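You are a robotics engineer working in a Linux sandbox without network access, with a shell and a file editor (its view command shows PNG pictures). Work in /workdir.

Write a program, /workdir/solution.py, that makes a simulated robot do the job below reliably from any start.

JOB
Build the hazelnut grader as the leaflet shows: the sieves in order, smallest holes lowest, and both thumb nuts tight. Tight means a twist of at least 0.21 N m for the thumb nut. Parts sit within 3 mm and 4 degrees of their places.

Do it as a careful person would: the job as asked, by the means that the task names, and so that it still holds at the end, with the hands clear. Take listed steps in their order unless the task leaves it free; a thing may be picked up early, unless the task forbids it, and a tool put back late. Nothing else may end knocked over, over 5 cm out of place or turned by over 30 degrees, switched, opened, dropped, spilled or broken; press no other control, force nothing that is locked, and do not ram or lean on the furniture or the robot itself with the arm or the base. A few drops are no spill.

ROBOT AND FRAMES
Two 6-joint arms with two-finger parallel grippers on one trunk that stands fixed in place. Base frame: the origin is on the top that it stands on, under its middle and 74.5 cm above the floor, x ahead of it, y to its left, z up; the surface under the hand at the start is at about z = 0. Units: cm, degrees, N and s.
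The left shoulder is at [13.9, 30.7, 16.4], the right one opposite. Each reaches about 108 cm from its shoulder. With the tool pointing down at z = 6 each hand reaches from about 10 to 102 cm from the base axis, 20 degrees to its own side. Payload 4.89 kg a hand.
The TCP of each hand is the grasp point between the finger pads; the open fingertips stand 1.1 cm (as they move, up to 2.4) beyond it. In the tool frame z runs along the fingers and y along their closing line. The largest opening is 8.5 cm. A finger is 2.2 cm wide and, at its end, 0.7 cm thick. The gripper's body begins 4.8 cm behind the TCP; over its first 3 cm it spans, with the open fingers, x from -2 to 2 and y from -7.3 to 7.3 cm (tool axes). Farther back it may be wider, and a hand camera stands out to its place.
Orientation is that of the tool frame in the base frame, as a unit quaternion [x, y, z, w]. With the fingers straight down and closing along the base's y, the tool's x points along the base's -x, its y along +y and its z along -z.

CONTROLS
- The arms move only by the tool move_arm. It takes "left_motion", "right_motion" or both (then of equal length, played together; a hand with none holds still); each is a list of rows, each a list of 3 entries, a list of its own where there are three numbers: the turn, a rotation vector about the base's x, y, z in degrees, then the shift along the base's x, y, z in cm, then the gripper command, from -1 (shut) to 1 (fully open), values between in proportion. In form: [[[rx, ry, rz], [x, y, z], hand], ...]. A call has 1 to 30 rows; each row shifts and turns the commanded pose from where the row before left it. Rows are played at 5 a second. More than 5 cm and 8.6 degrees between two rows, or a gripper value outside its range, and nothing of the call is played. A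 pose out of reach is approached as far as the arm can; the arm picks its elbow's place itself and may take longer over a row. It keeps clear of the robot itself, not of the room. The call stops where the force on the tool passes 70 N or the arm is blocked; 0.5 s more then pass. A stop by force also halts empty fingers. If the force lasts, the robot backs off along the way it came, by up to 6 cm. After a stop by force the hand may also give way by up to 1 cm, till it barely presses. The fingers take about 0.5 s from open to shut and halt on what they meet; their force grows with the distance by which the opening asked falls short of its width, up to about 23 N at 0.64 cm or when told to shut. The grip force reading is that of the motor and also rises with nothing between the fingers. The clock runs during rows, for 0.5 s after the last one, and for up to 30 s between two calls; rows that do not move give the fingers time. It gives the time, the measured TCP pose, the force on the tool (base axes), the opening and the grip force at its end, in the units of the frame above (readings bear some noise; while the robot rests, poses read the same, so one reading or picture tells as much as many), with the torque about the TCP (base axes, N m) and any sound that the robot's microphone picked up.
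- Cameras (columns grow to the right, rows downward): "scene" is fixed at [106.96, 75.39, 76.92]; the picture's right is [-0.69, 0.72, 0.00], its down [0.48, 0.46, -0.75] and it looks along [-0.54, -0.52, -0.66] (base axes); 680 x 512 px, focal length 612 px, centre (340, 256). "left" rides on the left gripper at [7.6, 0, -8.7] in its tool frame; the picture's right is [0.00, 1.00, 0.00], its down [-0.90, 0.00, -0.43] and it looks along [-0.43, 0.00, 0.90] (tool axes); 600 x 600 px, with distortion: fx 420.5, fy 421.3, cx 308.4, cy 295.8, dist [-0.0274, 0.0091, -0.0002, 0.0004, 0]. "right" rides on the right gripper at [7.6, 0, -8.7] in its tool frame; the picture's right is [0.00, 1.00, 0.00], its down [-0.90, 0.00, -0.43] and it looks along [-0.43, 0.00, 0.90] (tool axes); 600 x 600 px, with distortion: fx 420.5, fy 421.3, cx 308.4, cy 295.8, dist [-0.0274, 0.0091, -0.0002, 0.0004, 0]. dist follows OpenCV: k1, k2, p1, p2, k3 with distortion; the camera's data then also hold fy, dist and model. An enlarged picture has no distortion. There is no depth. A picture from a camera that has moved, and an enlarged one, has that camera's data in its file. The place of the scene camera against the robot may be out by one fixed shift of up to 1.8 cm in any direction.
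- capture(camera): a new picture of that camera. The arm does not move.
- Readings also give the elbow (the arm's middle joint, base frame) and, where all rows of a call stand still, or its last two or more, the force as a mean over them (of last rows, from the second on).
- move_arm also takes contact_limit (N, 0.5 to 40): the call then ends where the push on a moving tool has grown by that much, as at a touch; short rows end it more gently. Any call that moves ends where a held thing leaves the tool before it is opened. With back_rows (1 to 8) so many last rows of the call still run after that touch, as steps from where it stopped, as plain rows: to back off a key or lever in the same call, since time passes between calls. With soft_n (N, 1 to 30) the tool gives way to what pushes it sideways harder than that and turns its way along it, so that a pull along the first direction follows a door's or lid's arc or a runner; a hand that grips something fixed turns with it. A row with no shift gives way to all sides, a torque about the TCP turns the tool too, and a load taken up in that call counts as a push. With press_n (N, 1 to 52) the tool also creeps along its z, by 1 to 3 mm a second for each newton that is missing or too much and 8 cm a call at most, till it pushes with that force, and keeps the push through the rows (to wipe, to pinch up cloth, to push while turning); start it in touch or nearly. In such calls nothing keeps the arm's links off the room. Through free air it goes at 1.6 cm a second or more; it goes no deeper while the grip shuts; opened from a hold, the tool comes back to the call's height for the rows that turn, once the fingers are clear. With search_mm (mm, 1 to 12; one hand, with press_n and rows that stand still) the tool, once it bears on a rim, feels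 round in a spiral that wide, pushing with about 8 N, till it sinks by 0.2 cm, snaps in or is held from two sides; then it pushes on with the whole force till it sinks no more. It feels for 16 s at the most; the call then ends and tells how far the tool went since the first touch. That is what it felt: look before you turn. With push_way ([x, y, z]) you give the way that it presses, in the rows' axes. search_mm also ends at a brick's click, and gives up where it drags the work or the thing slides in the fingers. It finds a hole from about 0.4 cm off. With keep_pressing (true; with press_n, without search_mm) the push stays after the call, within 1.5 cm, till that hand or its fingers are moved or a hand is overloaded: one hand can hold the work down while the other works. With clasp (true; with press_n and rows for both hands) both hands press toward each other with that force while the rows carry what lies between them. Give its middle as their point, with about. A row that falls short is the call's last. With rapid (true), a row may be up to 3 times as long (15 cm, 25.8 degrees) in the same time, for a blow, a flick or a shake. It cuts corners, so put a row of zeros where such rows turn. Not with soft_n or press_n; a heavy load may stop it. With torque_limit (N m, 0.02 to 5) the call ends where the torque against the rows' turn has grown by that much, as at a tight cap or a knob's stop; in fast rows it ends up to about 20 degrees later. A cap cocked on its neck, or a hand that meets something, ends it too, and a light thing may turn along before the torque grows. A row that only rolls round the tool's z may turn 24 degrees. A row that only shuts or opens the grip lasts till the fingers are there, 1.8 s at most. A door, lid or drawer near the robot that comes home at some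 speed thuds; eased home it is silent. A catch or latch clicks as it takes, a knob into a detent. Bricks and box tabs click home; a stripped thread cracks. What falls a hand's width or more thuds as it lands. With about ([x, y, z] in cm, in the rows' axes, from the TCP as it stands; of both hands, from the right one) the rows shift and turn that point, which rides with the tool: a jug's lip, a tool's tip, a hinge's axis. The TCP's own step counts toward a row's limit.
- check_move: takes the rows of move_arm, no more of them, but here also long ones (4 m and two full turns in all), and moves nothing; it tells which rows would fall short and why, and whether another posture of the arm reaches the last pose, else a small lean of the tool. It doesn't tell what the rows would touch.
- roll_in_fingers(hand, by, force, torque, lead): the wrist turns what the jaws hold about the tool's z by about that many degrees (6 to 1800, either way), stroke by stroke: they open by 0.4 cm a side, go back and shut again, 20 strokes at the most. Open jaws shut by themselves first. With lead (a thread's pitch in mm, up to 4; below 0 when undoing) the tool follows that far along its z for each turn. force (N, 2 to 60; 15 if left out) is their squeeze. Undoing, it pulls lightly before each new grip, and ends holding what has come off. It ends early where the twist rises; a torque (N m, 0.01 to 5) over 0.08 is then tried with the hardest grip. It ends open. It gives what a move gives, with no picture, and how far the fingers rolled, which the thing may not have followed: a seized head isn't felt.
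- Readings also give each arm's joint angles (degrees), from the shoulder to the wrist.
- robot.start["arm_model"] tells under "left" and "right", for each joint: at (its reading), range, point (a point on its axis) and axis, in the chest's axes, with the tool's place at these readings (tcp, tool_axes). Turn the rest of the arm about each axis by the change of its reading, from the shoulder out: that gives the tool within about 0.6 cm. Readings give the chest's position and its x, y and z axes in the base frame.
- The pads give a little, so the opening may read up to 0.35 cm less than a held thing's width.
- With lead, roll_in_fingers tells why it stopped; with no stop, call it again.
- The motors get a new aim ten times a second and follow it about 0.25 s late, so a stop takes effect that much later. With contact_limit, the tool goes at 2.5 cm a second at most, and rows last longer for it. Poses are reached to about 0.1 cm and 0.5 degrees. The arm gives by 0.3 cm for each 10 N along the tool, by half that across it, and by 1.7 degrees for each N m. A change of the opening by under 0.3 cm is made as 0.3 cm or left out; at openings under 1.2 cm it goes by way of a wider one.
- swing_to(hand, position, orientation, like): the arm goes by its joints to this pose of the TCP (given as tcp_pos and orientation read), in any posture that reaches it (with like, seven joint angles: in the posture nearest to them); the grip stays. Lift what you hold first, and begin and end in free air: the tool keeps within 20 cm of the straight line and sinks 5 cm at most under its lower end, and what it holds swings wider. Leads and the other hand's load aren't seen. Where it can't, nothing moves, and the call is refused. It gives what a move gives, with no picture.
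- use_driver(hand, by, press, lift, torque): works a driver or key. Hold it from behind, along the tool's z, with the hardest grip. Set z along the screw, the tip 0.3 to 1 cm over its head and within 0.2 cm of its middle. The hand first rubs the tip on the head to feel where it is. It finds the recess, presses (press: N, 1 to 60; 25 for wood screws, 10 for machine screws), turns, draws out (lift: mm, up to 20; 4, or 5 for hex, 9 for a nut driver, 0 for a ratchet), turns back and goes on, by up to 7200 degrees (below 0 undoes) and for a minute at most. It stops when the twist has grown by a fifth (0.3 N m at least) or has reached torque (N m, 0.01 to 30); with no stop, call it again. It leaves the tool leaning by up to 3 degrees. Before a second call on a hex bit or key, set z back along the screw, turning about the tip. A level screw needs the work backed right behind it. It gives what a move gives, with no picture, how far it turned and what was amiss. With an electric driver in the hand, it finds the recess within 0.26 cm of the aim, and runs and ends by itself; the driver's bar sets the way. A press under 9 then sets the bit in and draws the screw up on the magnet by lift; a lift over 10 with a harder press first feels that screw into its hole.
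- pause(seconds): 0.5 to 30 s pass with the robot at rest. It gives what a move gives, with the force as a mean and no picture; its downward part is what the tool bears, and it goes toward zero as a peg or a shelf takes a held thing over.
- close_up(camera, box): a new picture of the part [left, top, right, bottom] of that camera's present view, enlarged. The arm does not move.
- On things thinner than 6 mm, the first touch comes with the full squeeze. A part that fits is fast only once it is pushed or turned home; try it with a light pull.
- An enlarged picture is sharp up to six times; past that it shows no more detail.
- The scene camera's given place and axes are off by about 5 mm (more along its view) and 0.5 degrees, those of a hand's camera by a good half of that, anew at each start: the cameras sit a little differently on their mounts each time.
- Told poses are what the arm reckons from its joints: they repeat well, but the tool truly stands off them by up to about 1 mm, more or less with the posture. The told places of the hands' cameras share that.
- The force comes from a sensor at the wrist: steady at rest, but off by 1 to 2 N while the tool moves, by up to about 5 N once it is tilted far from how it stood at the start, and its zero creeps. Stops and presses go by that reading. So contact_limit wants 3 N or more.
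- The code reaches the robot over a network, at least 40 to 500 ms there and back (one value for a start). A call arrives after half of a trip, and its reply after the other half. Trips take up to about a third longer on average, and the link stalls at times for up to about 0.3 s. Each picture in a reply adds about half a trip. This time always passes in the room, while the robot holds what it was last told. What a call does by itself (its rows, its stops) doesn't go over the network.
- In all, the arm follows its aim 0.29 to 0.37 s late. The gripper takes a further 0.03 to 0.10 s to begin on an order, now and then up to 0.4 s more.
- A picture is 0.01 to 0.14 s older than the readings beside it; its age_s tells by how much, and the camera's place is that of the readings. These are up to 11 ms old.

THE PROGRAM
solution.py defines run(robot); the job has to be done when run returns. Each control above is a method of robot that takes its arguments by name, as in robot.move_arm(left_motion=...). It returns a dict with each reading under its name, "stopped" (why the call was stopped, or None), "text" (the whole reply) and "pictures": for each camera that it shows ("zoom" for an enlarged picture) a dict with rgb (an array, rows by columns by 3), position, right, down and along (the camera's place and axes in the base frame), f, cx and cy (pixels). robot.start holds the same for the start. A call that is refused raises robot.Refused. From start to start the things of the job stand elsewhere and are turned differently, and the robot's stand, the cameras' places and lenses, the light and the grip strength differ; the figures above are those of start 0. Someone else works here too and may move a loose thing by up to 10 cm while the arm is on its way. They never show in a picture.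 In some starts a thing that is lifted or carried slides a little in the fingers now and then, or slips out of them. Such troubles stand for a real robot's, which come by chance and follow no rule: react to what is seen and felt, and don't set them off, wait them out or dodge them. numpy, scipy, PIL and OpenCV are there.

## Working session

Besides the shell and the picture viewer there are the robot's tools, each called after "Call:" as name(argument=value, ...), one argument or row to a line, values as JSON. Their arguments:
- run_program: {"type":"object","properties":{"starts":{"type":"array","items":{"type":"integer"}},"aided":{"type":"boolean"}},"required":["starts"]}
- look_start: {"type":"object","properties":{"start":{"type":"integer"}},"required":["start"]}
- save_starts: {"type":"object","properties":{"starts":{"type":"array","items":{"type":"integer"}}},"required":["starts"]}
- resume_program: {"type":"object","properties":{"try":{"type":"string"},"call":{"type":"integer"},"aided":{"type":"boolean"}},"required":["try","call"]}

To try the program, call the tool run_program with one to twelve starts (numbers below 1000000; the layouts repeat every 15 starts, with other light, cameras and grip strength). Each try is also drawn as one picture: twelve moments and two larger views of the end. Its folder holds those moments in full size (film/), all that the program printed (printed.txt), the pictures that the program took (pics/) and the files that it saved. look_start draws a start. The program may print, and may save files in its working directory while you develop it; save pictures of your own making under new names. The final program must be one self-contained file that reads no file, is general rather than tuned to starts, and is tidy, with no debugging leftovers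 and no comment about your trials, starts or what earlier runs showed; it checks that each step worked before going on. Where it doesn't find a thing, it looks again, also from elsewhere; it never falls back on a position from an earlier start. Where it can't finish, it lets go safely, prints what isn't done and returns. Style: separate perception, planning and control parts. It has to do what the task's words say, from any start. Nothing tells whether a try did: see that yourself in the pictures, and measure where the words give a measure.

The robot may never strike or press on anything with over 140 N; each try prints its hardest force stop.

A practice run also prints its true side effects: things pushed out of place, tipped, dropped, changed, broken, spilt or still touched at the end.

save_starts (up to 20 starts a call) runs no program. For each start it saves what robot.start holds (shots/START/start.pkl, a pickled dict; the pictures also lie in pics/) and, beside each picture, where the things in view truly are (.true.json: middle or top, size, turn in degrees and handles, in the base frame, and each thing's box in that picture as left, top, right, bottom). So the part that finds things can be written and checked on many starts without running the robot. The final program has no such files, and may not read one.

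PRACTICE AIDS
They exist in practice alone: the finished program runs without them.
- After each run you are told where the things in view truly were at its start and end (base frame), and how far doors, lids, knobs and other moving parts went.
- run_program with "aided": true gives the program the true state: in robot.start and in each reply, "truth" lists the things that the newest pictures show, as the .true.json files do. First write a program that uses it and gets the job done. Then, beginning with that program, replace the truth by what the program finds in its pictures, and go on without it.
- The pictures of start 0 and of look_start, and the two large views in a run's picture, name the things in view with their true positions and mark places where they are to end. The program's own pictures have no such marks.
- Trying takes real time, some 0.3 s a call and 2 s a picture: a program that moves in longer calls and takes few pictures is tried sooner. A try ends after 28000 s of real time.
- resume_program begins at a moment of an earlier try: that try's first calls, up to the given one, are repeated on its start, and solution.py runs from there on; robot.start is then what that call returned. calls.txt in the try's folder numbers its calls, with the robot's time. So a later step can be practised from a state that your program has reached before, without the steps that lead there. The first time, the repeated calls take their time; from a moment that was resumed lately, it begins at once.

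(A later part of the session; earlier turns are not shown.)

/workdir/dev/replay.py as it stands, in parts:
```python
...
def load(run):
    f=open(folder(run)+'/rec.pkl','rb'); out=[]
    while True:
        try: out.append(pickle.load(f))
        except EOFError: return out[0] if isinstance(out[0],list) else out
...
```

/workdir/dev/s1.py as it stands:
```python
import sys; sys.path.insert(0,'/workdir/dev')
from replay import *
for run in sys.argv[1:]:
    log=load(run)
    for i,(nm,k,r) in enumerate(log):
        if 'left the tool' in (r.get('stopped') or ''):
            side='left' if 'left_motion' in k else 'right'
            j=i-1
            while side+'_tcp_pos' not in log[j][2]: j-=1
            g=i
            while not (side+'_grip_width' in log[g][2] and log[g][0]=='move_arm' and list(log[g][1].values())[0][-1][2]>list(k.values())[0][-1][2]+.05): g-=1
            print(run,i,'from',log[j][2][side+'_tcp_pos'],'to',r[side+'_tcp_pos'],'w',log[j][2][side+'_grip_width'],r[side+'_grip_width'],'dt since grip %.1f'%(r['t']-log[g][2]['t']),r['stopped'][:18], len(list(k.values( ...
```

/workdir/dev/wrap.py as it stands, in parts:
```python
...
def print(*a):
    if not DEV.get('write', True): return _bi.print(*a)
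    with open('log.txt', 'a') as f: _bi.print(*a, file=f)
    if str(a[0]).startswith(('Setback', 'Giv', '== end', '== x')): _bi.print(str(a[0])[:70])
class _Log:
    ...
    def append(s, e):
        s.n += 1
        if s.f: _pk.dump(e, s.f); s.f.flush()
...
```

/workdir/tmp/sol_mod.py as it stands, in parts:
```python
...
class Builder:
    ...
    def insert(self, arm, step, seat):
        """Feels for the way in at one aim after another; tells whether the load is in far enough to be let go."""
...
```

Call:
run_program(
  starts=[26,27,28,29,30,31,32,33,34,35,36,37],
  aided=true,
)

```text
start 26: the program ran to its end; ended at 2407 s after 902 calls; force stops 0; side effects: none; picture: runs/021_start26/film.png
truly, at the start (base frame, cm): sieve stand middle [47.2, 15.6, 13.0], turned 91.0 degrees; catch pan middle [59.6, -4.0, 2.3], turned 87.0 degrees; sieve middle [37.6, -3.0, 2.3], turned 87.0 degrees; sieve middle [50.9, 33.5, 2.3], turned 90.0 degrees; sieve middle [58.6, -26.0, 2.3], turned 87.0 degrees; sieve middle [37.9, 47.0, 2.3], turned 90.0 degrees; sieve middle [36.6, -25.0, 2.3], turned 87.0 degrees; sieve middle [48.1, -14.5, 2.3], turned 87.0 degrees; sieve middle [50.9, 47.0, 2.3], turned 90.0 degrees; sieve lid middle [37.9, 33.5, 2.2], turned 90.0 degrees; clamp bar middle [42.9, 58.0, 1.3], turned -180.0 degrees; rubber buffer middle [56.4, 58.0, 1.4], turned 90.0 degrees; washer middle [62.9, 46.5, 1.7], turned 90.0 degrees; rubber buffer middle [62.4, 58.0, 1.4], turned 90.0 degrees; washer middle [62.9, 51.0, 1.7], turned 90.0 degrees; thumb nut middle [61.9, 31.5, 1.5], turned 90.0 degrees
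truly, at the end (base frame, cm): sieve stand middle [47.2, 15.6, 13.0], turned 92.0 degrees; catch pan middle [47.2, 15.5, 3.1], turned 14.0 degrees; sieve middle [47.2, 15.5, 5.3], turned 92.0 degrees; sieve middle [47.2, 15.5, 7.5], turned 92.0 degrees; sieve middle [47.2, 15.5, 9.7], turned 91.0 degrees; sieve middle [47.3, 15.5, 11.9], turned 91.0 degrees; sieve middle [47.3, 15.5, 14.1], turned 92.0 degrees; sieve middle [47.2, 15.5, 16.3], turned 92.0 degrees; sieve middle [47.2, 15.6, 18.5], turned 92.0 degrees; sieve lid middle [47.2, 15.6, 20.6], turned 60.0 degrees; clamp bar middle [47.2, 15.6, 22.6], turned 92.0 degrees; rubber buffer middle [47.5, 7.8, 23.6], turned 92.0 degrees; washer middle [46.9, 23.4, 24.2], turned 25.0 degrees; rubber buffer middle [47.0, 23.4, 23.6], turned 92.0 degrees; thumb nut middle [47.0, 23.4, 25.0], turned 118.0 degrees; thumb nut middle [47.4, 7.8, 25.0], turned 79.0 degrees
Setback: the sieve slipped out of the fingers.
Setback: the sieve slipped out of the fingers.
Setback: the clamp bar slipped out of the fingers.
Setback: the clamp bar slipped out of the fingers.
Setback: the washer slipped out of the fingers.
Setback: the fingers missed the washer.
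Setback: the thumb nut slipped out of the fingers.
== end call 902 t 2406.5

start 27: the program ran to its end; ended at 1868 s after 951 calls; force stops 0; side effects: none; picture: runs/021_start27/film.png
truly, at the start (base frame, cm): sieve stand middle [45.9, 15.5, 13.0], turned 90.0 degrees; catch pan middle [58.0, -4.2, 2.3], turned 92.0 degrees; sieve middle [36.0, -5.0, 2.3], turned 92.0 degrees; sieve middle [50.9, 33.5, 2.3], turned 90.0 degrees; sieve middle [58.8, -26.2, 2.3], turned 92.0 degrees; sieve middle [37.9, 47.0, 2.3], turned 90.0 degrees; sieve middle [36.8, -27.0, 2.3], turned 92.0 degrees; sieve middle [47.4, -15.6, 2.3], turned 92.0 degrees; sieve middle [50.9, 47.0, 2.3], turned 90.0 degrees; sieve lid middle [37.9, 33.5, 2.2], turned 90.0 degrees; clamp bar middle [42.9, 58.0, 1.3], turned -180.0 degrees; rubber buffer middle [56.4, 58.0, 1.4], turned 90.0 degrees; washer middle [62.9, 46.5, 1.7], turned 90.0 degrees; rubber buffer middle [62.4, 58.0, 1.4], turned 90.0 degrees; washer middle [62.9, 51.0, 1.7], turned 90.0 degrees; thumb nut middle [61.9, 31.5, 1.5], turned 90.0 degrees
truly, at the end (base frame, cm): sieve stand middle [45.9, 15.5, 13.0], turned 90.0 degrees; catch pan middle [45.9, 15.6, 3.1], turned 168.0 degrees; sieve middle [46.0, 15.5, 5.3], turned 90.0 degrees; sieve middle [46.0, 15.5, 7.5], turned 90.0 degrees; sieve middle [46.0, 15.5, 9.7], turned 90.0 degrees; sieve middle [46.0, 15.5, 11.9], turned 90.0 degrees; sieve middle [45.9, 15.6, 14.1], turned 90.0 degrees; sieve middle [45.9, 15.5, 16.3], turned 90.0 degrees; sieve middle [45.9, 15.4, 18.5], turned 90.0 degrees; sieve lid middle [45.9, 15.4, 20.6], turned 60.0 degrees; clamp bar middle [45.9, 15.5, 22.6], turned 90.0 degrees; rubber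 buffer middle [45.9, 7.7, 23.6], turned 90.0 degrees; washer middle [45.9, 23.3, 24.2], turned 21.0 degrees; rubber buffer middle [45.9, 23.4, 23.6], turned 85.0 degrees; thumb nut middle [46.8, 21.3, 23.8], turned 78.0 degrees; thumb nut middle [45.9, 7.7, 25.0], turned 81.0 degrees
Setback: the sieve slipped out of the fingers.
Setback: the sieve slipped out of the fingers.
Setback: the lid slipped out of the fingers.
Setback: the rubber buffer is no longer under the fingers.
Setback: the rubber buffer slipped out of the fingers.
Setback: the washer slipped out of the fingers.
Setback: the thumb nut slipped out of the fingers.
Setback: a thumb nut is nowhere to be seen.
Setback: a thumb nut is nowhere to be seen.
Giving up
== end call 951 t 1867.7

start 28: the program ran to its end; ended at 2041 s after 992 calls; force stops 0; side effects: none; picture: runs/021_start28/film.png
truly, at the start (base frame, cm): sieve stand middle [45.9, 15.5, 13.0], turned 90.0 degrees; catch pan middle [58.9, -5.4, 2.3], turned 89.0 degrees; sieve middle [36.9, -5.1, 2.3], turned 89.0 degrees; sieve middle [50.9, 33.5, 2.3], turned 90.0 degrees; sieve middle [58.5, -27.4, 2.3], turned 89.0 degrees; sieve middle [37.9, 47.0, 2.3], turned 90.0 degrees; sieve middle [36.5, -27.1, 2.3], turned 89.0 degrees; sieve middle [47.7, -16.3, 2.3], turned 89.0 degrees; sieve middle [50.9, 47.0, 2.3], turned 90.0 degrees; sieve lid middle [37.9, 33.5, 2.2], turned 90.0 degrees; clamp bar middle [42.9, 58.0, 1.3], turned -180.0 degrees; rubber buffer middle [56.4, 58.0, 1.4], turned 90.0 degrees; washer middle [62.9, 46.5, 1.7], turned 90.0 degrees; rubber buffer middle [62.4, 58.0, 1.4], turned 90.0 degrees; washer middle [62.9, 51.0, 1.7], turned 90.0 degrees; thumb nut middle [61.9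, 31.5, 1.5], turned 90.0 degrees
truly, at the end (base frame, cm): sieve stand middle [45.8, 15.5, 13.0], turned 90.0 degrees; catch pan middle [45.9, 15.5, 3.1], turned 14.0 degrees; sieve middle [45.8, 15.6, 5.3], turned 90.0 degrees; sieve middle [45.8, 15.5, 7.5], turned 90.0 degrees; sieve middle [45.8, 15.5, 9.7], turned 90.0 degrees; sieve middle [45.8, 15.5, 11.9], turned 89.0 degrees; sieve middle [45.9, 15.5, 14.1], turned 90.0 degrees; sieve middle [45.8, 15.5, 16.3], turned 89.0 degrees; sieve middle [45.8, 15.5, 18.5], turned 90.0 degrees; sieve lid middle [45.8, 15.5, 20.6], turned 60.0 degrees; clamp bar middle [45.8, 15.4, 22.6], turned 90.0 degrees; rubber buffer middle [45.8, 7.7, 23.6], turned 89.0 degrees; washer middle [46.0, 23.2, 24.2], turned 157.0 degrees; rubber buffer middle [45.9, 23.2, 23.6], turned 89.0 degrees; thumb nut middle [49.1, 26.4, 1.7], turned 91.0 degrees; thumb nut middle [45.8, 7.7, 25.0], turned 68.0 degrees
Setback: the sieve is no longer under the fingers.
Setback: the washer slipped out of the fingers.
Setback: the fingers missed the washer.
Setback: the thumb nut slipped out of the fingers.
Setback: there is no room for the fingers at the thumb nut.
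Setback: there is no room for the fingers at the thumb nut.
Giving up
== end call 992 t 2041.2

start 29: the program ran to its end; ended at 1917 s after 759 calls; force stops 0; side effects: none; picture: runs/021_start29/film.png
truly, at the start (base frame, cm): sieve stand middle [45.9, 15.5, 13.0], turned 90.0 degrees; catch pan middle [59.5, -4.9, 2.3], turned 86.0 degrees; sieve middle [37.6, -3.4, 2.3], turned 86.0 degrees; sieve middle [50.9, 33.5, 2.3], turned 90.0 degrees; sieve middle [58.1, -26.8, 2.3], turned 86.0 degrees; sieve middle [37.9, 47.0, 2.3], turned 90.0 degrees; sieve middle [36.2, -25.4, 2.3], turned 86.0 degrees; sieve middle [47.8, -15.1, 2.3], turned 86.0 degrees; sieve middle [50.9, 47.0, 2.3], turned 90.0 degrees; sieve lid middle [37.9, 33.5, 2.2], turned 90.0 degrees; clamp bar middle [42.9, 58.0, 1.3], turned -180.0 degrees; rubber buffer middle [56.4, 58.0, 1.4], turned 90.0 degrees; washer middle [62.9, 46.5, 1.7], turned 90.0 degrees; rubber buffer middle [62.4, 58.0, 1.4], turned 90.0 degrees; washer middle [62.9, 51.0, 1.7], turned 90.0 degrees; thumb nut middle [61.9, 31.5, 1.5], turned 90.0 degrees
truly, at the end (base frame, cm): sieve stand middle [45.9, 15.5, 13.0], turned 90.0 degrees; catch pan middle [45.8, 15.5, 3.1], turned 160.0 degrees; sieve middle [45.8, 15.5, 5.3], turned 90.0 degrees; sieve middle [45.8, 15.5, 7.5], turned 90.0 degrees; sieve middle [45.8, 15.5, 9.7], turned 90.0 degrees; sieve middle [45.8, 15.5, 11.9], turned 90.0 degrees; sieve middle [45.7, 15.5, 14.1], turned 91.0 degrees; sieve middle [45.8, 15.5, 16.3], turned 90.0 degrees; sieve middle [45.8, 15.4, 18.5], turned 90.0 degrees; sieve lid middle [45.8, 15.5, 20.6], turned 60.0 degrees; clamp bar middle [45.8, 15.5, 22.6], turned 90.0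 degrees; rubber buffer middle [45.9, 7.6, 23.6], turned 89.0 degrees; rubber buffer middle [45.9, 23.3, 23.6], turned 84.0 degrees; washer middle [45.8, 23.3, 24.2], turned 36.0 degrees; thumb nut middle [45.8, 23.3, 25.0], turned 153.0 degrees; thumb nut middle [45.9, 7.7, 25.0], turned 77.0 degrees
Setback: the sieve is no longer under the fingers.
Setback: the rubber buffer slipped out of the fingers.
Setback: the washer slipped out of the fingers.
Setback: the thumb nut slipped out of the fingers.
== end call 759 t 1916.7

start 30: the program ran to its end; ended at 2218 s after 936 calls; force stops 0; side effects: none; picture: runs/021_start30/film.png
truly, at the start (base frame, cm): sieve stand middle [45.9, 15.5, 13.0], turned 90.0 degrees; catch pan middle [60.4, -4.4, 2.3], turned 92.0 degrees; sieve middle [38.4, -5.2, 2.3], turned 92.0 degrees; sieve middle [50.9, 33.5, 2.3], turned 90.0 degrees; sieve middle [61.2, -26.4, 2.3], turned 92.0 degrees; sieve middle [37.9, 47.0, 2.3], turned 90.0 degrees; sieve middle [39.2, -27.2, 2.3], turned 92.0 degrees; sieve middle [49.8, -15.8, 2.3], turned 92.0 degrees; sieve middle [50.9, 47.0, 2.3], turned 90.0 degrees; sieve lid middle [37.9, 33.5, 2.2], turned 90.0 degrees; clamp bar middle [42.9, 58.0, 1.3], turned -180.0 degrees; rubber buffer middle [56.4, 58.0, 1.4], turned 90.0 degrees; washer middle [62.9, 46.5, 1.7], turned 90.0 degrees; rubber buffer middle [62.4, 58.0, 1.4], turned 90.0 degrees; washer middle [62.9, 51.0, 1.7], turned 90.0 degrees; thumb nut middle [61.9, 31.5, 1.5], turned 90.0 degrees
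truly, at the end (base frame, cm): sieve stand middle [45.8, 15.5, 13.0], turned 90.0 degrees; catch pan middle [45.9, 15.5, 3.1], turned 167.0 degrees; sieve middle [45.9, 15.4, 5.3], turned 90.0 degrees; sieve middle [45.9, 15.4, 7.5], turned 90.0 degrees; sieve middle [45.9, 15.5, 9.7], turned 90.0 degrees; sieve middle [45.9, 15.5, 11.9], turned 90.0 degrees; sieve middle [45.9, 15.5, 14.1], turned 90.0 degrees; sieve middle [45.9, 15.5, 16.3], turned 91.0 degrees; sieve middle [45.8, 15.5, 18.5], turned 90.0 degrees; sieve lid middle [45.8, 15.5, 20.6], turned 60.0 degrees; clamp bar middle [45.8, 15.5, 22.6], turned -90.0 degrees; rubber buffer middle [45.9, 7.7, 23.6], turned 90.0 degrees; rubber buffer middle [45.8, 23.3, 23.6], turned 90.0 degrees; washer middle [45.8, 23.3, 24.2], turned 42.0 degrees; thumb nut middle [45.8, 23.3, 25.0], turned 131.0 degrees; thumb nut middle [45.8, 7.7, 25.0], turned 72.0 degrees
Setback: the rubber buffer slipped out of the fingers.
Setback: the washer slipped out of the fingers.
Setback: the thumb nut slipped out of the fingers.
Setback: a thumb nut is nowhere to be seen.
Setback: a thumb nut is nowhere to be seen.
== end call 936 t 2217.4

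start 31: the program ran to its end; ended at 379 s after 173 calls; force stops 0; side effects: none; picture: runs/021_start31/film.png
truly, at the start (base frame, cm): sieve stand middle [47.5, 15.4, 13.0], turned 87.0 degrees; catch pan middle [60.5, -4.2, 2.3], turned 89.0 degrees; sieve middle [38.5, -3.7, 2.3], turned 89.0 degrees; sieve middle [50.9, 33.5, 2.3], turned 90.0 degrees; sieve middle [59.9, -26.2, 2.3], turned 89.0 degrees; sieve middle [37.9, 47.0, 2.3], turned 90.0 degrees; sieve middle [37.9, -25.7, 2.3], turned 89.0 degrees; sieve middle [49.2, -15.0, 2.3], turned 89.0 degrees; sieve middle [50.9, 47.0, 2.3], turned 90.0 degrees; sieve lid middle [37.9, 33.5, 2.2], turned 90.0 degrees; clamp bar middle [42.9, 58.0, 1.3], turned -180.0 degrees; rubber buffer middle [56.4, 58.0, 1.4], turned 90.0 degrees; washer middle [62.9, 46.5, 1.7], turned 90.0 degrees; rubber buffer middle [62.4, 58.0, 1.4], turned 90.0 degrees; washer middle [62.9, 51.0, 1.7], turned 90.0 degrees; thumb nut middle [61.9, 31.5, 1.5], turned 90.0 degrees
truly, at the end (base frame, cm): sieve stand middle [47.5, 15.4, 13.0], turned 87.0 degrees; catch pan middle [57.8, 9.2, 2.3], turned 95.0 degrees; sieve middle [38.5, -3.7, 2.3], turned 89.0 degrees; sieve middle [50.9, 33.5, 2.3], turned 90.0 degrees; sieve middle [59.9, -26.2, 2.3], turned 89.0 degrees; sieve middle [37.9, 47.0, 2.3], turned 90.0 degrees; sieve middle [37.9, -25.7, 2.3], turned 89.0 degrees; sieve middle [49.2, -15.0, 2.3], turned 89.0 degrees; sieve middle [50.9, 47.0, 2.3], turned 90.0 degrees; sieve lid middle [37.9, 33.5, 2.2], turned 90.0 degrees; clamp bar middle [42.9, 58.0, 1.3], turned -180.0 degrees; rubber buffer middle [56.4, 58.0, 1.4], turned 90.0 degrees; washer middle [62.9, 46.5,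 1.7], turned 90.0 degrees; rubber buffer middle [62.4, 58.0, 1.4], turned 90.0 degrees; washer middle [62.9, 51.0, 1.7], turned 90.0 degrees; thumb nut middle [61.9, 31.5, 1.5], turned 90.0 degrees
Setback: the catch pan slipped out of the fingers.
Setback: a catch pan is nowhere to be seen.
Setback: a catch pan is nowhere to be seen.
Giving up

start 32: the program ran to its end; ended at 1760 s after 769 calls; force stops 0; side effects: none; picture: runs/021_start32/film.png
truly, at the start (base frame, cm): sieve stand middle [47.1, 15.2, 13.0], turned 89.0 degrees; catch pan middle [61.0, -2.7, 2.3], turned 90.0 degrees; sieve middle [39.0, -2.6, 2.3], turned 90.0 degrees; sieve middle [50.9, 33.5, 2.3], turned 90.0 degrees; sieve middle [61.0, -24.7, 2.3], turned 90.0 degrees; sieve middle [37.9, 47.0, 2.3], turned 90.0 degrees; sieve middle [39.0, -24.6, 2.3], turned 90.0 degrees; sieve middle [50.0, -13.6, 2.3], turned 90.0 degrees; sieve middle [50.9, 47.0, 2.3], turned 90.0 degrees; sieve lid middle [37.9, 33.5, 2.2], turned 90.0 degrees; clamp bar middle [42.9, 58.0, 1.3], turned -180.0 degrees; rubber buffer middle [56.4, 58.0, 1.4], turned 90.0 degrees; washer middle [62.9, 46.5, 1.7], turned 90.0 degrees; rubber buffer middle [62.4, 58.0, 1.4], turned 90.0 degrees; washer middle [62.9, 51.0, 1.7], turned 90.0 degrees; thumb nut middle [61.9, 31.5, 1.5], turned 90.0 degrees
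truly, at the end (base frame, cm): sieve stand middle [47.0, 15.2, 13.0], turned 89.0 degrees; catch pan middle [47.0, 15.2, 3.1], turned 164.0 degrees; sieve middle [47.0, 15.2, 5.3], turned 89.0 degrees; sieve middle [47.1, 15.2, 7.5], turned 88.0 degrees; sieve middle [47.0, 15.2, 9.7], turned 89.0 degrees; sieve middle [47.0, 15.1, 11.9], turned 89.0 degrees; sieve middle [46.9, 15.2, 14.1], turned 89.0 degrees; sieve middle [46.9, 15.2, 16.3], turned 89.0 degrees; sieve middle [47.0, 15.1, 18.5], turned 88.0 degrees; sieve lid middle [47.0, 15.1, 20.6], turned 119.0 degrees; clamp bar middle [47.0, 15.2, 22.6], turned -91.0 degrees; rubber buffer middle [46.9, 7.4, 23.6], turned 88.0 degrees; washer middle [46.8, 7.4, 24.2], turned 88.0 degrees; rubber buffer middle [47.2, 23.0, 23.6], turned 89.0 degrees; thumb nut middle [46.9, 7.4, 25.0], turned 112.0 degrees; thumb nut middle [68.6, 45.5, 1.5], turned 98.0 degrees
Setback: the washer slipped out of the fingers.
Setback: the washer is no longer where it was.
Setback: the fingers missed the washer.
Giving up
== end call 769 t 1759.6

start 33: the program ran to its end; ended at 2375 s after 916 calls; force stops 0; side effects: gr nut0 on the floor; picture: runs/021_start33/film.png
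truly, at the start (base frame, cm): sieve stand middle [46.4, 15.3, 13.0], turned 88.0 degrees; catch pan middle [60.8, -4.8, 2.3], turned 92.0 degrees; sieve middle [38.9, -5.4, 2.3], turned 92.0 degrees; sieve middle [50.9, 33.5, 2.3], turned 90.0 degrees; sieve middle [61.5, -26.8, 2.3], turned 92.0 degrees; sieve middle [37.9, 47.0, 2.3], turned 90.0 degrees; sieve middle [39.5, -27.4, 2.3], turned 92.0 degrees; sieve middle [50.2, -16.1, 2.3], turned 92.0 degrees; sieve middle [50.9, 47.0, 2.3], turned 90.0 degrees; sieve lid middle [37.9, 33.5, 2.2], turned 90.0 degrees; clamp bar middle [42.9, 58.0, 1.3], turned -180.0 degrees; rubber buffer middle [56.4, 58.0, 1.4], turned 90.0 degrees; washer middle [62.9, 46.5, 1.7], turned 90.0 degrees; rubber buffer middle [62.4, 58.0, 1.4], turned 90.0 degrees; washer middle [62.9, 51.0, 1.7], turned 90.0 degrees; thumb nut middle [61.9, 31.5, 1.5], turned 90.0 degrees
truly, at the end (base frame, cm): sieve stand middle [46.3, 15.3, 13.0], turned 87.0 degrees; catch pan middle [46.3, 15.3, 3.1], turned 164.0 degrees; sieve middle [46.2, 15.2, 5.3], turned 88.0 degrees; sieve middle [46.1, 15.2, 7.5], turned 88.0 degrees; sieve middle [46.1, 15.2, 9.7], turned 87.0 degrees; sieve middle [46.1, 15.3, 11.9], turned 88.0 degrees; sieve middle [46.2, 15.3, 14.1], turned 87.0 degrees; sieve middle [46.2, 15.3, 16.3], turned 87.0 degrees; sieve middle [46.2, 15.2, 18.5], turned 88.0 degrees; sieve lid middle [46.1, 15.3, 20.6], turned 117.0 degrees; clamp bar middle [46.4, 15.3, 22.6], turned -93.0 degrees; rubber buffer middle [45.9, 7.5, 23.6], turned 87.0 degrees; washer middle [46.7, 23.1, 24.2], turned 63.0 degrees; rubber buffer middle [46.7, 23.0, 23.6], turned 88.0 degrees; thumb nut middle [46.0, 7.5, 25.0], turned 74.0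 degrees; purple t-shirt middle [28.4, 69.5, 3.9], its own corners (two of the hem, then the upper outer ends) [[20.1, 73.9, 0.6], [37.4, 75.6, 1.5], [33.9, 71.9, 1.6], [26.1, 68.5, 0.5]], the middle of its top edge [39.0, 64.1, 0.6], 18% lying open
Setback: the rubber buffer slipped out of the fingers.
Setback: the washer slipped out of the fingers.
Setback: the washer is no longer where it was.
Setback: the thumb nut slipped out of the fingers.
Setback: a thumb nut is nowhere to be seen.
Setback: a thumb nut is nowhere to be seen.
Giving up
== end call 916 t 2374.9

start 34: the program ran to its end; ended at 1572 s after 711 calls; force stops 0; side effects: none; picture: runs/021_start34/film.png
truly, at the start (base frame, cm): sieve stand middle [45.9, 15.5, 13.0], turned 90.0 degrees; catch pan middle [58.2, -2.5, 2.3], turned 89.0 degrees; sieve middle [36.2, -2.2, 2.3], turned 89.0 degrees; sieve middle [50.9, 33.5, 2.3], turned 90.0 degrees; sieve middle [58.0, -24.5, 2.3], turned 89.0 degrees; sieve middle [37.9, 47.0, 2.3], turned 90.0 degrees; sieve middle [36.0, -24.2, 2.3], turned 89.0 degrees; sieve middle [47.1, -13.3, 2.3], turned 89.0 degrees; sieve middle [50.9, 47.0, 2.3], turned 90.0 degrees; sieve lid middle [37.9, 33.5, 2.2], turned 90.0 degrees; clamp bar middle [42.9, 58.0, 1.3], turned -180.0 degrees; rubber buffer middle [56.4, 58.0, 1.4], turned 90.0 degrees; washer middle [62.9, 46.5, 1.7], turned 90.0 degrees; rubber buffer middle [62.4, 58.0, 1.4], turned 90.0 degrees; washer middle [62.9, 51.0, 1.7], turned 90.0 degrees; thumb nut middle [61.9, 31.5, 1.5], turned 90.0 degrees
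truly, at the end (base frame, cm): sieve stand middle [45.9, 15.5, 13.0], turned 90.0 degrees; catch pan middle [46.0, 15.5, 3.1], turned 164.0 degrees; sieve middle [46.0, 15.4, 5.3], turned 91.0 degrees; sieve middle [46.0, 15.4, 7.5], turned 90.0 degrees; sieve middle [46.0, 15.5, 9.7], turned 90.0 degrees; sieve middle [46.0, 15.4, 11.9], turned 90.0 degrees; sieve middle [45.9, 15.4, 14.1], turned 90.0 degrees; sieve middle [45.9, 15.4, 16.3], turned 90.0 degrees; sieve middle [45.9, 15.5, 18.5], turned 90.0 degrees; sieve lid middle [45.9, 15.6, 20.6], turned 60.0 degrees; clamp bar middle [45.8, 15.5, 22.6], turned -90.0 degrees; rubber buffer middle [45.9, 7.7, 23.6], turned 90.0 degrees; washer middle [45.9, 23.3, 24.2], turned -100.0 degrees; rubber buffer middle [45.9, 23.2, 23.6], turned 90.0 degrees; thumb nut middle [64.2, 29.6, 1.5], turned 13.0 degrees; thumb nut middle [45.9, 7.7, 25.0], turned 77.0 degrees
Setback: the washer slipped out of the fingers.
Setback: the thumb nut slipped out of the fingers.
Setback: the thumb nut won't stand up.
Setback: the thumb nut won't stand up.
Giving up
== end call 711 t 1572.4

start 35: the program ran to its end; ended at 2020 s after 956 calls; force stops 0; side effects: none; picture: runs/021_start35/film.png
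truly, at the start (base frame, cm): sieve stand middle [45.9, 15.5, 13.0], turned 90.0 degrees; catch pan middle [60.8, -3.5, 2.3], turned 91.0 degrees; sieve middle [38.8, -3.8, 2.3], turned 91.0 degrees; sieve middle [50.9, 33.5, 2.3], turned 90.0 degrees; sieve middle [61.1, -25.5, 2.3], turned 91.0 degrees; sieve middle [37.9, 47.0, 2.3], turned 90.0 degrees; sieve middle [39.1, -25.8, 2.3], turned 91.0 degrees; sieve middle [49.9, -14.6, 2.3], turned 91.0 degrees; sieve middle [50.9, 47.0, 2.3], turned 90.0 degrees; sieve lid middle [37.9, 33.5, 2.2], turned 90.0 degrees; clamp bar middle [42.9, 58.0, 1.3], turned -180.0 degrees; rubber buffer middle [56.4, 58.0, 1.4], turned 90.0 degrees; washer middle [62.9, 46.5, 1.7], turned 90.0 degrees; rubber buffer middle [62.4, 58.0, 1.4], turned 90.0 degrees; washer middle [62.9, 51.0, 1.7], turned 90.0 degrees; thumb nut middle [61.9, 31.5, 1.5], turned 90.0 degrees
truly, at the end (base frame, cm): sieve stand middle [45.9, 15.5, 13.0], turned 90.0 degrees; catch pan middle [45.9, 15.5, 3.1], turned 166.0 degrees; sieve middle [45.9, 15.5, 5.3], turned 90.0 degrees; sieve middle [45.9, 15.5, 7.5], turned 90.0 degrees; sieve middle [46.0, 15.5, 9.7], turned 90.0 degrees; sieve middle [46.0, 15.5, 11.9], turned 90.0 degrees; sieve middle [45.9, 15.5, 14.1], turned 90.0 degrees; sieve middle [46.0, 15.6, 16.3], turned 90.0 degrees; sieve middle [46.0, 15.5, 18.5], turned 90.0 degrees; sieve lid middle [46.0, 15.5, 20.6], turned 60.0 degrees; clamp bar middle [45.9, 15.5, 22.6], turned -90.0 degrees; rubber buffer middle [45.9, 7.7, 23.6], turned 90.0 degrees; washer middle [45.8, 23.3, 24.2], turned 143.0 degrees; rubber buffer middle [45.9, 23.2, 23.6], turned 150.0 degrees; thumb nut middle [41.3, 47.5, 1.5], turned -158.0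 degrees; thumb nut middle [45.9, 7.7, 25.0], turned 75.0 degrees
Setback: the clamp bar is no longer under the fingers.
Setback: the clamp bar slipped out of the fingers.
Setback: there is no room for the fingers at the clamp bar.
Setback: the rubber buffer slipped out of the fingers.
Setback: the rubber buffer slipped out of the fingers.
Setback: the washer slipped out of the fingers.
Setback: the thumb nut slipped out of the fingers.
Setback: a thumb nut is nowhere to be seen.
Setback: a thumb nut is nowhere to be seen.
Giving up
== end call 956 t 2019.5

start 36: the program ran to its end; ended at 1514 s after 655 calls; force stops 0; side effects: none; picture: runs/021_start36/film.png
truly, at the start (base frame, cm): sieve stand middle [45.9, 15.5, 13.0], turned 90.0 degrees; catch pan middle [60.3, -3.2, 2.3], turned 94.0 degrees; sieve middle [38.4, -4.7, 2.3], turned 94.0 degrees; sieve middle [50.9, 33.5, 2.3], turned 90.0 degrees; sieve middle [61.8, -25.2, 2.3], turned 94.0 degrees; sieve middle [37.9, 47.0, 2.3], turned 90.0 degrees; sieve middle [39.9, -26.7, 2.3], turned 94.0 degrees; sieve middle [50.1, -15.0, 2.3], turned 94.0 degrees; sieve middle [50.9, 47.0, 2.3], turned 90.0 degrees; sieve lid middle [37.9, 33.5, 2.2], turned 90.0 degrees; clamp bar middle [42.9, 58.0, 1.3], turned -180.0 degrees; rubber buffer middle [56.4, 58.0, 1.4], turned 90.0 degrees; washer middle [62.9, 46.5, 1.7], turned 90.0 degrees; rubber buffer middle [62.4, 58.0, 1.4], turned 90.0 degrees; washer middle [62.9, 51.0, 1.7], turned 90.0 degrees; thumb nut middle [61.9, 31.5, 1.5], turned 90.0 degrees
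truly, at the end (base frame, cm): sieve stand middle [45.8, 15.5, 13.0], turned 90.0 degrees; catch pan middle [45.9, 15.5, 3.1], turned 19.0 degrees; sieve middle [45.9, 15.4, 5.3], turned 90.0 degrees; sieve middle [45.9, 15.4, 7.5], turned 90.0 degrees; sieve middle [45.9, 15.5, 9.7], turned 90.0 degrees; sieve middle [45.8, 15.5, 11.9], turned 90.0 degrees; sieve middle [45.8, 15.5, 14.1], turned 90.0 degrees; sieve middle [45.9, 15.5, 16.3], turned 90.0 degrees; sieve middle [45.8, 15.4, 18.5], turned 90.0 degrees; sieve lid middle [45.8, 15.5, 20.6], turned 60.0 degrees; clamp bar middle [45.8, 15.5, 22.6], turned -90.0 degrees; rubber buffer middle [45.9, 7.7, 23.6], turned 90.0 degrees; washer middle [45.9, 23.2, 24.2], turned 43.0 degrees; rubber buffer middle [45.8, 23.2, 23.6], turned 89.0 degrees; thumb nut middle [45.8, 7.7, 25.0], turned 73.0 degrees; thumb nut middle [45.9, 23.3, 25.0], turned 52.0 degrees
Setback: the rubber buffer slipped out of the fingers.
Setback: the washer slipped out of the fingers.
Setback: the thumb nut slipped out of the fingers.
== end call 655 t 1514.3

start 37: the program ran to its end; ended at 1715 s after 701 calls; force stops 0; side effects: none; picture: runs/021_start37/film.png
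truly, at the start (base frame, cm): sieve stand middle [46.5, 15.3, 13.0], turned 89.0 degrees; catch pan middle [60.8, -4.5, 2.3], turned 89.0 degrees; sieve middle [38.8, -4.3, 2.3], turned 89.0 degrees; sieve middle [50.9, 33.5, 2.3], turned 90.0 degrees; sieve middle [60.5, -26.5, 2.3], turned 89.0 degrees; sieve middle [37.9, 47.0, 2.3], turned 90.0 degrees; sieve middle [38.5, -26.3, 2.3], turned 89.0 degrees; sieve middle [49.7, -15.4, 2.3], turned 89.0 degrees; sieve middle [50.9, 47.0, 2.3], turned 90.0 degrees; sieve lid middle [37.9, 33.5, 2.2], turned 90.0 degrees; clamp bar middle [42.9, 58.0, 1.3], turned -180.0 degrees; rubber buffer middle [56.4, 58.0, 1.4], turned 90.0 degrees; washer middle [62.9, 46.5, 1.7], turned 90.0 degrees; rubber buffer middle [62.4, 58.0, 1.4], turned 90.0 degrees; washer middle [62.9, 51.0, 1.7], turned 90.0 degrees; thumb nut middle [61.9, 31.5, 1.5], turned 90.0 degrees
truly, at the end (base frame, cm): sieve stand middle [46.5, 15.3, 13.0], turned 89.0 degrees; catch pan middle [46.5, 15.3, 3.1], turned 162.0 degrees; sieve middle [46.4, 15.2, 5.3], turned 89.0 degrees; sieve middle [46.4, 15.2, 7.5], turned 89.0 degrees; sieve middle [46.4, 15.2, 9.7], turned 89.0 degrees; sieve middle [46.4, 15.2, 11.9], turned 89.0 degrees; sieve middle [46.5, 15.3, 14.1], turned 89.0 degrees; sieve middle [46.4, 15.3, 16.3], turned 89.0 degrees; sieve middle [46.3, 15.3, 18.5], turned 89.0 degrees; sieve lid middle [46.4, 15.2, 20.6], turned 119.0 degrees; clamp bar middle [46.5, 15.2, 22.6], turned -91.0 degrees; rubber buffer middle [46.3, 7.4, 23.6], turned 89.0 degrees; washer middle [46.6, 23.0, 24.2], turned -16.0 degrees; rubber buffer middle [46.6, 23.0, 23.6], turned 90.0 degrees; thumb nut middle [46.6, 23.1, 25.0], turned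 53.0 degrees; thumb nut middle [46.3, 7.5, 25.0], turned 97.0 degrees
Setback: the rubber buffer slipped out of the fingers.
Setback: the washer slipped out of the fingers.
Setback: the washer is no longer where it was.
Setback: the thumb nut slipped out of the fingers.
== end call 701 t 1715.4
```

```bash
cd /workdir; for s in 26 27 28 29 30 31 32 33 34 35 36 37; do echo "--- $s"; grep "DROP\|Setback\|Giving\|twist\|stop .*left the" runs/021_start$s/log.txt | sed 's/Setback: //; s/move_arm stopped in//; s/the held thing left the tool.*//; s/ out of the fingers.//' | cut -c1-150 | tr '\n' '|' | cut -c1-1100; echo; done
```

```text
--- 26
   stop 75  row 6 (right hand): |the sieve slipped|   stop 216  row 9 (right hand): |the sieve slipped|   stop 314  row 7 (left hand): |the clamp bar slipped|   stop 337  row 5 (left hand): |the clamp bar slipped|   DROP washer 14 [48.64, 32.7, 33.05] 492|the washer slipped|the fingers missed the washer.|   screw 20.0 the twist at the wrist rose to the torque asked for [47.49  7.78 27.16]|   screw 27.0 the twist at the wrist rose to the torque asked for [47.49  7.76 27.17]|   DROP thumb nut 9 [50.03, 30.71, 33.02] 786|the thumb nut slipped|   screw 61.0 the twist at the wrist rose to the torque asked for [47.01 23.39 26.77]|   screw 38.0 the twist at the wrist rose to the torque asked for [46.97 23.37 26.74]|   screw 0.0 the twist at the wrist rose to the torque asked for [46.91 23.38 27.1 ]|  twist 0.21 879 [('sieve ', [47.2, 15.6, 13.0], 92.0, 0), ('thumb ', [47.0, 23.4, 25.0], 119.0, 0)]|   screw 0.0 the twist at the wrist rose to the torque asked for [46.9  23.37 27.12]|  twist 0.3 884 [('sieve ', [47.2, 15.6, 13.0], 92.0, 0), ('thumb ', [47.0, 23.4, 25.0], 119.0, 0)]|  twist 0.4

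--- 27
   stop 181  row 16 (right hand): |the sieve slipped|   stop 231  row 5 (left hand): |the sieve slipped|   stop 277  row 12 (left hand): |the lid slipped|the rubber buffer is no longer under the fingers.|   DROP rubber buffer 6 [50.75, 54.74, 27.56] 421|the rubber buffer slipped|   DROP washer 5 [54.73, 46.48, 23.03] 510|the washer slipped|   screw 20.0 the twist at the wrist rose to the torque asked for [46.05  7.6  27.35]|   screw 57.0 the twist at the wrist rose to the torque asked for [46.04  7.59 27.3 ]|   DROP thumb nut 14 [46.01, 18.8, 33.0] 694|the thumb nut slipped|a thumb nut is nowhere to be seen.|a thumb nut is nowhere to be seen.|Giving up a thumb nut is nowhere to be seen|

--- 28
the sieve is no longer under the fingers.|   DROP washer 12 [48.78, 38.18, 33.09] 408|the washer slipped|the fingers missed the washer.|   screw 38.0 the twist at the wrist rose to the torque asked for [45.78  7.66 27.  ]|   screw 0.0 the twist at the wrist rose to the torque asked for [45.78  7.65 27.02]|   DROP thumb nut 11 [47.58, 23.49, 33.06] 768|the thumb nut slipped|there is no room for the fingers at the thumb nut.|there is no room for the fingers at the thumb nut.|Giving up there is no room for the fingers at the thumb nut|   screw 0.0 the twist at the wrist rose to the torque asked for [45.79  7.64 27.02]|  twist 0.21 969 [('sieve ', [45.9, 15.5, 13.0], 90.0, 0), ('thumb ', [49.1, 26.4, 1.7], 91.0, 14)]|   screw 0.0 the twist at the wrist rose to the torque asked for [45.77  7.67 27.03]|  twist 0.3 974 [('sieve ', [45.9, 15.5, 13.0], 90.0, 0), ('thumb ', [49.1, 26.4, 1.7], 91.0, 14)]|   screw 0.0 the twist at the wrist rose to the torque asked for [45.76  7.66 27.03]|  twist 0.4 979 [('sieve ', [45.9, 15.5, 13.0], 90.0, 0), ('thumb ', [49.1, 26.4, 1.7], 91.0, 14)]|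   screw 

--- 29
the sieve is no longer under the fingers.|   DROP rubber buffer 12 [49.11, 49.58, 33.0] 350|the rubber buffer slipped|   DROP washer 11 [49.18, 45.17, 32.99] 439|the washer slipped|   screw 20.0 the twist at the wrist rose to the torque asked for [45.73  7.75 26.68]|   screw 54.0 the twist at the wrist rose to the torque asked for [45.68  7.74 26.64]|   DROP thumb nut 6 [52.41, 31.56, 27.45] 629|the thumb nut slipped|   screw 51.0 the twist at the wrist rose to the torque asked for [45.75 23.33 26.95]|   screw 0.0 the twist at the wrist rose to the torque asked for [45.74 23.33 26.94]|   screw 8.0 the twist at the wrist rose to the torque asked for [45.59 23.29 27.03]|  twist 0.21 736 [('sieve ', [45.9, 15.5, 13.0], 90.0, 0), ('thumb ', [45.9, 23.3, 25.0], 154.0, 0)]|   screw 8.0 the twist at the wrist rose to the torque asked for [45.59 23.33 27.01]|  twist 0.3 741 [('sieve ', [45.9, 15.5, 13.0], 90.0, 0), ('thumb ', [45.9, 23.3, 25.0], 154.0, 0)]|  twist 0.4 746 [('sieve ', [45.9, 15.5, 13.0], 90.0, 0), ('thumb ', [45.8, 23.3, 25.0], 153.0, 0)]|  twist 0.5 751 [('sieve ', [45.9, 15

--- 30
   DROP rubber buffer 12 [49.09, 49.64, 33.03] 322|the rubber buffer slipped|   DROP washer 11 [49.21, 45.14, 33.07] 419|the washer slipped|   screw 39.0 the twist at the wrist rose to the torque asked for [45.91  7.67 27.08]|   screw 55.0 the twist at the wrist rose to the torque asked for [45.91  7.66 27.07]|   DROP thumb nut 6 [53.26, 31.57, 25.52] 621|the thumb nut slipped|a thumb nut is nowhere to be seen.|a thumb nut is nowhere to be seen.|   screw 50.0 the twist at the wrist rose to the torque asked for [45.9  23.31 26.92]|   screw 8.0 the twist at the wrist rose to the torque asked for [46.06 23.24 26.91]|   screw 0.0 the twist at the wrist rose to the torque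 asked for [45.84 23.3  26.98]|  twist 0.21 913 [('sieve ', [45.8, 15.5, 13.0], 90.0, 0), ('thumb ', [45.8, 23.3, 25.0], 134.0, 0)]|   screw 8.0 the twist at the wrist rose to the torque asked for [45.83 23.29 26.98]|  twist 0.3 918 [('sieve ', [45.8, 15.5, 13.0], 90.0, 0), ('thumb ', [45.8, 23.3, 25.0], 132.0, 0)]|   screw 8.0 the twist at the wrist rose to the torque asked for [45.83 23.3  26.98]|  twist 0.4 923 [('siev

--- 31
   stop 53  row 7 (right hand): |the catch pan slipped|a catch pan is nowhere to be seen.|a catch pan is nowhere to be seen.|Giving up a catch pan is nowhere to be seen|

--- 32
   DROP washer 14 [48.78, 36.23, 33.03] 385|the washer slipped|the washer is no longer where it was.|the fingers missed the washer.|Giving up the fingers missed the washer|   screw 41.0 the twist at the wrist rose to the torque asked for [47.09  7.37 27.27]|   screw 29.0 the twist at the wrist rose to the torque asked for [47.09  7.31 27.25]|   screw 0.0 the twist at the wrist rose to the torque asked for [47.07  7.37 27.  ]|  twist 0.21 746 [('sieve ', [47.1, 15.2, 13.0], 89.0, 0), ('thumb ', [46.9, 7.4, 25.0], 118.0, 0)]|   screw 39.0 the twist at the wrist rose to the torque asked for [46.92  7.32 26.98]|  twist 0.3 751 [('sieve ', [47.0, 15.2, 13.0], 89.0, 0), ('thumb ', [46.9, 7.4, 25.0], 114.0, 0)]|   screw 0.0 the twist at the wrist rose to the torque asked for [47.04  7.32 27.  ]|  twist 0.4 756 [('sieve ', [47.0, 15.2, 13.0], 89.0, 0), ('thumb ', [46.9, 7.4, 25.0], 114.0, 0)]|   screw 0.0 the twist at the wrist rose to the torque asked for [47.07  7.34 26.99]|  twist 0.5 761 [('sieve ', [47.0, 15.2, 13.0], 89.0, 0), ('thumb ', [46.9, 7.4, 25.0], 113.0, 0)]|  twist 0.7 766 [(

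--- 33
   DROP rubber buffer 6 [53.48, 57.93, 25.46] 321|the rubber buffer slipped|   DROP washer 5 [54.7, 46.4, 22.99] 410|the washer slipped|the washer is no longer where it was.|   screw 33.0 the twist at the wrist rose to the torque asked for [45.92  7.52 27.12]|   screw 34.0 the twist at the wrist rose to the torque asked for [45.98  7.48 27.09]|   DROP thumb nut 14 [46.51, 18.43, 32.98] 671|the thumb nut slipped|a thumb nut is nowhere to be seen.|a thumb nut is nowhere to be seen.|Giving up a thumb nut is nowhere to be seen|

--- 34
   DROP washer 8 [51.19, 46.46, 30.59] 382|the washer slipped|   screw 40.0 the twist at the wrist rose to the torque asked for [45.87  7.64 26.92]|   screw 0.0 the twist at the wrist rose to the torque asked for [45.87  7.63 26.91]|   DROP thumb nut 3 [56.55, 31.39, 17.98] 561|the thumb nut slipped|the thumb nut won't stand up.|the thumb nut won't stand up.|Giving up the thumb nut won't stand up|

--- 35
the clamp bar is no longer under the fingers.|   stop 269  row 4 (left hand): |the clamp bar slipped|there is no room for the fingers at the clamp bar.|   DROP rubber buffer 8 [51.1, 58.08, 30.49] 407|the rubber buffer slipped|   stop 436  row 13 (left hand): |the rubber buffer slipped|   DROP washer 3 [57.04, 46.58, 18.12] 529|the washer slipped|   screw 41.0 the twist at the wrist rose to the torque asked for [45.95  7.75 27.16]|   screw 56.0 the twist at the wrist rose to the torque asked for [45.94  7.75 27.13]|   DROP thumb nut 12 [46.82, 21.44, 33.01] 701|the thumb nut slipped|a thumb nut is nowhere to be seen.|a thumb nut is nowhere to be seen.|Giving up a thumb nut is nowhere to be seen|

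--- 36
   DROP rubber buffer 8 [51.07, 57.94, 30.49] 320|the rubber buffer slipped|   DROP washer 3 [56.98, 46.46, 18.08] 409|the washer slipped|   screw 22.0 the twist at the wrist rose to the torque asked for [45.81  7.7  27.21]|   screw 0.0 the twist at the wrist rose to the torque asked for [45.8   7.65 27.21]|   DROP thumb nut 12 [47.65, 27.21, 32.99] 589|the thumb nut slipped|   screw 39.0 the twist at the wrist rose to the torque asked for [45.91 23.24 26.99]|   screw 0.0 the twist at the wrist rose to the torque asked for [45.99 23.22 27.02]|

--- 37
   DROP rubber buffer 8 [51.22, 57.99, 30.52] 321|the rubber buffer slipped|   DROP washer 3 [57.03, 46.48, 18.03] 410|the washer slipped|the washer is no longer where it was.|   screw 50.0 the twist at the wrist rose to the torque asked for [46.33  7.38 26.98]|   screw 0.0 the twist at the wrist rose to the torque asked for [46.21  7.42 26.98]|   DROP thumb nut 12 [48.33, 26.36, 33.07] 635|the thumb nut slipped|   screw 49.0 the twist at the wrist rose to the torque asked for [46.64 23.03 27.01]|   screw 8.0 the twist at the wrist rose to the torque asked for [46.71 23.02 27.05]|
```

```bash
cd /workdir && python dev/s1.py 21_26 21_27 21_28 21_29 21_30 21_31 21_32 21_33 21_34 21_35 21_36 21_37 2>&1 | cut -c1-150; grep -h "screw" runs/021_start29/log.txt | cut -c1-200
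```

```text
21_26 75 from [42.34, -3.29, 6.64] to [42.31, -3.33, 21.04] w 0.41 0.0 dt since grip 8.1 stopped in row 6 ( 22
21_26 216 from [43.25, -14.31, 6.57] to [43.2, -14.32, 31.41] w 0.41 0.0 dt since grip 8.9 stopped in row 9 ( 27
21_26 314 from [42.93, 57.95, 5.48] to [42.9, 57.93, 21.74] w 2.21 0.0 dt since grip 7.5 stopped in row 7 ( 30
21_26 337 from [42.85, 57.86, 5.5] to [42.85, 57.82, 17.7] w 2.21 0.0 dt since grip 7.0 stopped in row 5 ( 30
21_27 181 from [52.16, -15.52, 6.71] to [48.46, -0.39, 32.96] w 0.41 0.0 dt since grip 8.4 stopped in row 16  24
21_27 231 from [54.61, 50.18, 6.66] to [54.61, 50.2, 18.96] w 0.35 0.0 dt since grip 6.6 stopped in row 5 ( 26
21_27 277 from [37.91, 33.52, 6.28] to [39.46, 31.07, 33.05] w 2.35 0.0 dt since grip 6.8 stopped in row 12  23
21_31 53 from [59.58, 0.47, 6.68] to [59.53, 0.43, 26.34] w 0.25 0.0 dt since grip 5.9 stopped in row 7 ( 23
21_35 269 from [41.5, 7.86, 32.6] to [50.46, 7.74, 32.6] w 2.19 0.0 dt since grip 13.0 stopped in row 4 ( 6
21_35 436 from [49.96, 57.88, 33.01] to [46.62, 24.73, 33.02] w 1.8 1.53 dt since grip 11.1 stopped in row 13  19
   screw 1080.0 None [45.73  7.74 27.29]
   screw 1080.0 None [45.77  7.76 26.83]
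   screw 20.0 the twist at the wrist rose to the torque asked for [45.73  7.75 26.68]
   screw 54.0 the twist at the wrist rose to the torque asked for [45.68  7.74 26.64]
   screw 1060.0 None [45.75 23.28 27.4 ]
   screw 1060.0 None [45.79 23.31 26.94]
   screw 51.0 the twist at the wrist rose to the torque asked for [45.75 23.33 26.95]
   screw 0.0 the twist at the wrist rose to the torque asked for [45.74 23.33 26.94]
   screw 8.0 the twist at the wrist rose to the torque asked for [45.59 23.29 27.03]
   screw 8.0 the twist at the wrist rose to the torque asked for [45.59 23.33 27.01]
   screw 90.0 None [45.7  23.42 26.97]
   screw 90.0 None [45.69 23.38 26.97]
   screw 90.0 None [45.67 23.52 26.92]
```

```bash
cd /workdir && cat > dev/s4.py <<'EOF'
import sys; sys.path.insert(0,'/workdir/dev')
from replay import *
for run in sys.argv[1:]:
    log=load(run); out=[]
    for i,(nm,k,r) in enumerate(log):
        if nm=='roll_in_fingers':
            p=np.array(r['left_tcp_pos']); t=[t for t in r.get('truth',[]) if 'nut' in t['name'] and np.linalg.norm(np.array(t['centre'][:2])-p[:2])<1]
            out.append(f"{k['torque']}:{r['fingers rolled']:.0f}{'T' if r['stopped'] else ''}>{t[0]['yaw'] if t else '?'}")
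    print(run,' '.join(out))
print(t[0] if t else ''); print(r['text'][:100]); print([r['text'][:700] for nm,k,r in log if nm=='roll_in_fingers'][2])
EOF
python dev/s4.py 21_26 21_27 21_28 21_29 21_30 21_32 21_33 21_34 21_35 21_36 21_37
```

```text
21_26 0.3:1080>? 0.3:1080>? 0.3:20T>? 0.3:27T>? 0.3:1060>158.0 0.3:1060>179.0 0.3:61T>121.0 0.3:38T>120.0 0.21:0T>119.0 0.3:0T>119.0 0.4:90>119.0 0.5:90>119.0 0.7:90>118.0
21_27 0.3:1080>? 0.3:1080>? 0.3:20T>? 0.3:57T>?
21_28 0.3:1050>? 0.3:1050>? 0.3:38T>? 0.3:0T>? 0.21:0T>? 0.3:0T>? 0.4:0T>? 0.5:0T>? 0.7:90>?
21_29 0.3:1080>? 0.3:1080>? 0.3:20T>? 0.3:54T>? 0.3:1060>178.0 0.3:1060>-163.0 0.3:51T>155.0 0.3:0T>154.0 0.21:8T>154.0 0.3:8T>154.0 0.4:90>153.0 0.5:90>153.0 0.7:90>153.0
21_30 0.3:1080>? 0.3:1080>? 0.3:39T>? 0.3:55T>? 0.3:1060>176.0 0.3:1060>-164.0 0.3:50T>142.0 0.3:8T>138.0 0.21:0T>134.0 0.3:8T>132.0 0.4:8T>131.0 0.5:8T>132.0 0.7:90>131.0
21_32 0.3:1080>134.0 0.3:1080>134.0 0.3:41T>125.0 0.3:29T>118.0 0.21:0T>118.0 0.3:39T>114.0 0.4:0T>114.0 0.5:0T>113.0 0.7:90>112.0
21_33 0.3:1070>? 0.3:1070>? 0.3:33T>? 0.3:34T>?
21_34 0.3:1080>? 0.3:1080>? 0.3:40T>? 0.3:0T>?
21_35 0.3:1080>? 0.3:1080>? 0.3:41T>? 0.3:56T>?
21_36 0.3:1080>90.0 0.3:1080>89.0 0.3:22T>84.0 0.3:0T>73.0 0.3:1050>? 0.3:1050>? 0.3:39T>? 0.3:0T>?
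21_37 0.3:1070>? 0.3:1070>? 0.3:50T>? 0.3:0T>? 0.3:1060>93.0 0.3:1060>112.0 0.3:49T>59.0 0.3:8T>53.0
{'name': 'thumb nut', 'centre': [46.6, 23.1, 25.0], 'size': [2.8, 2.8, 1.4], 'yaw': 53.0, 'tilt': 0, 'foot_top_z': [24.3, 25.7]}
t: 1715.4
left_tcp_pos: [42.06, 56.12, 38.06]
left_orientation: [0.001, 1.0, -0.001, 0.0]
left_wrist
t: 1383.2
left_tcp_pos: [46.38, 7.44, 26.97]
left_orientation: [0.092, 0.996, -0.002, -0.001]
left_wrist_force: [0.1, 0.0, 0.2]
left_mean force: [0.12, 0.13, 0.22]
left_torque: [0.0, 0.01, 0.02]
left_grip_width: 4.23
left_finger_force: 0.1
left_joint angles: [25.9, 4.0, 0.0, 97.2, 101.2, 89.8, 15.4]
left_elbow: [8.42, 40.1, 58.79]
right_tcp_pos: [41.95, -29.92, 37.96]
right_orientation: [-0.001, 1.0, -0.002, 0.003]
right_wrist_force: [-0.5, 1.0, -0.4]
right_mean force: [-0.4, 1.07, -0.32]
right_torque: [-0.15, -0.05, 0.0]
right_grip_width: 2.19
right_finger_force: 0.1
right_joint angles: [-2.0, -18.4, 0.0, 100.6, 82.5, 90.2, -2.1]
right_elbow: [-7.39, -40.79, 56.7]
chest position: [-0.01, 0.
```

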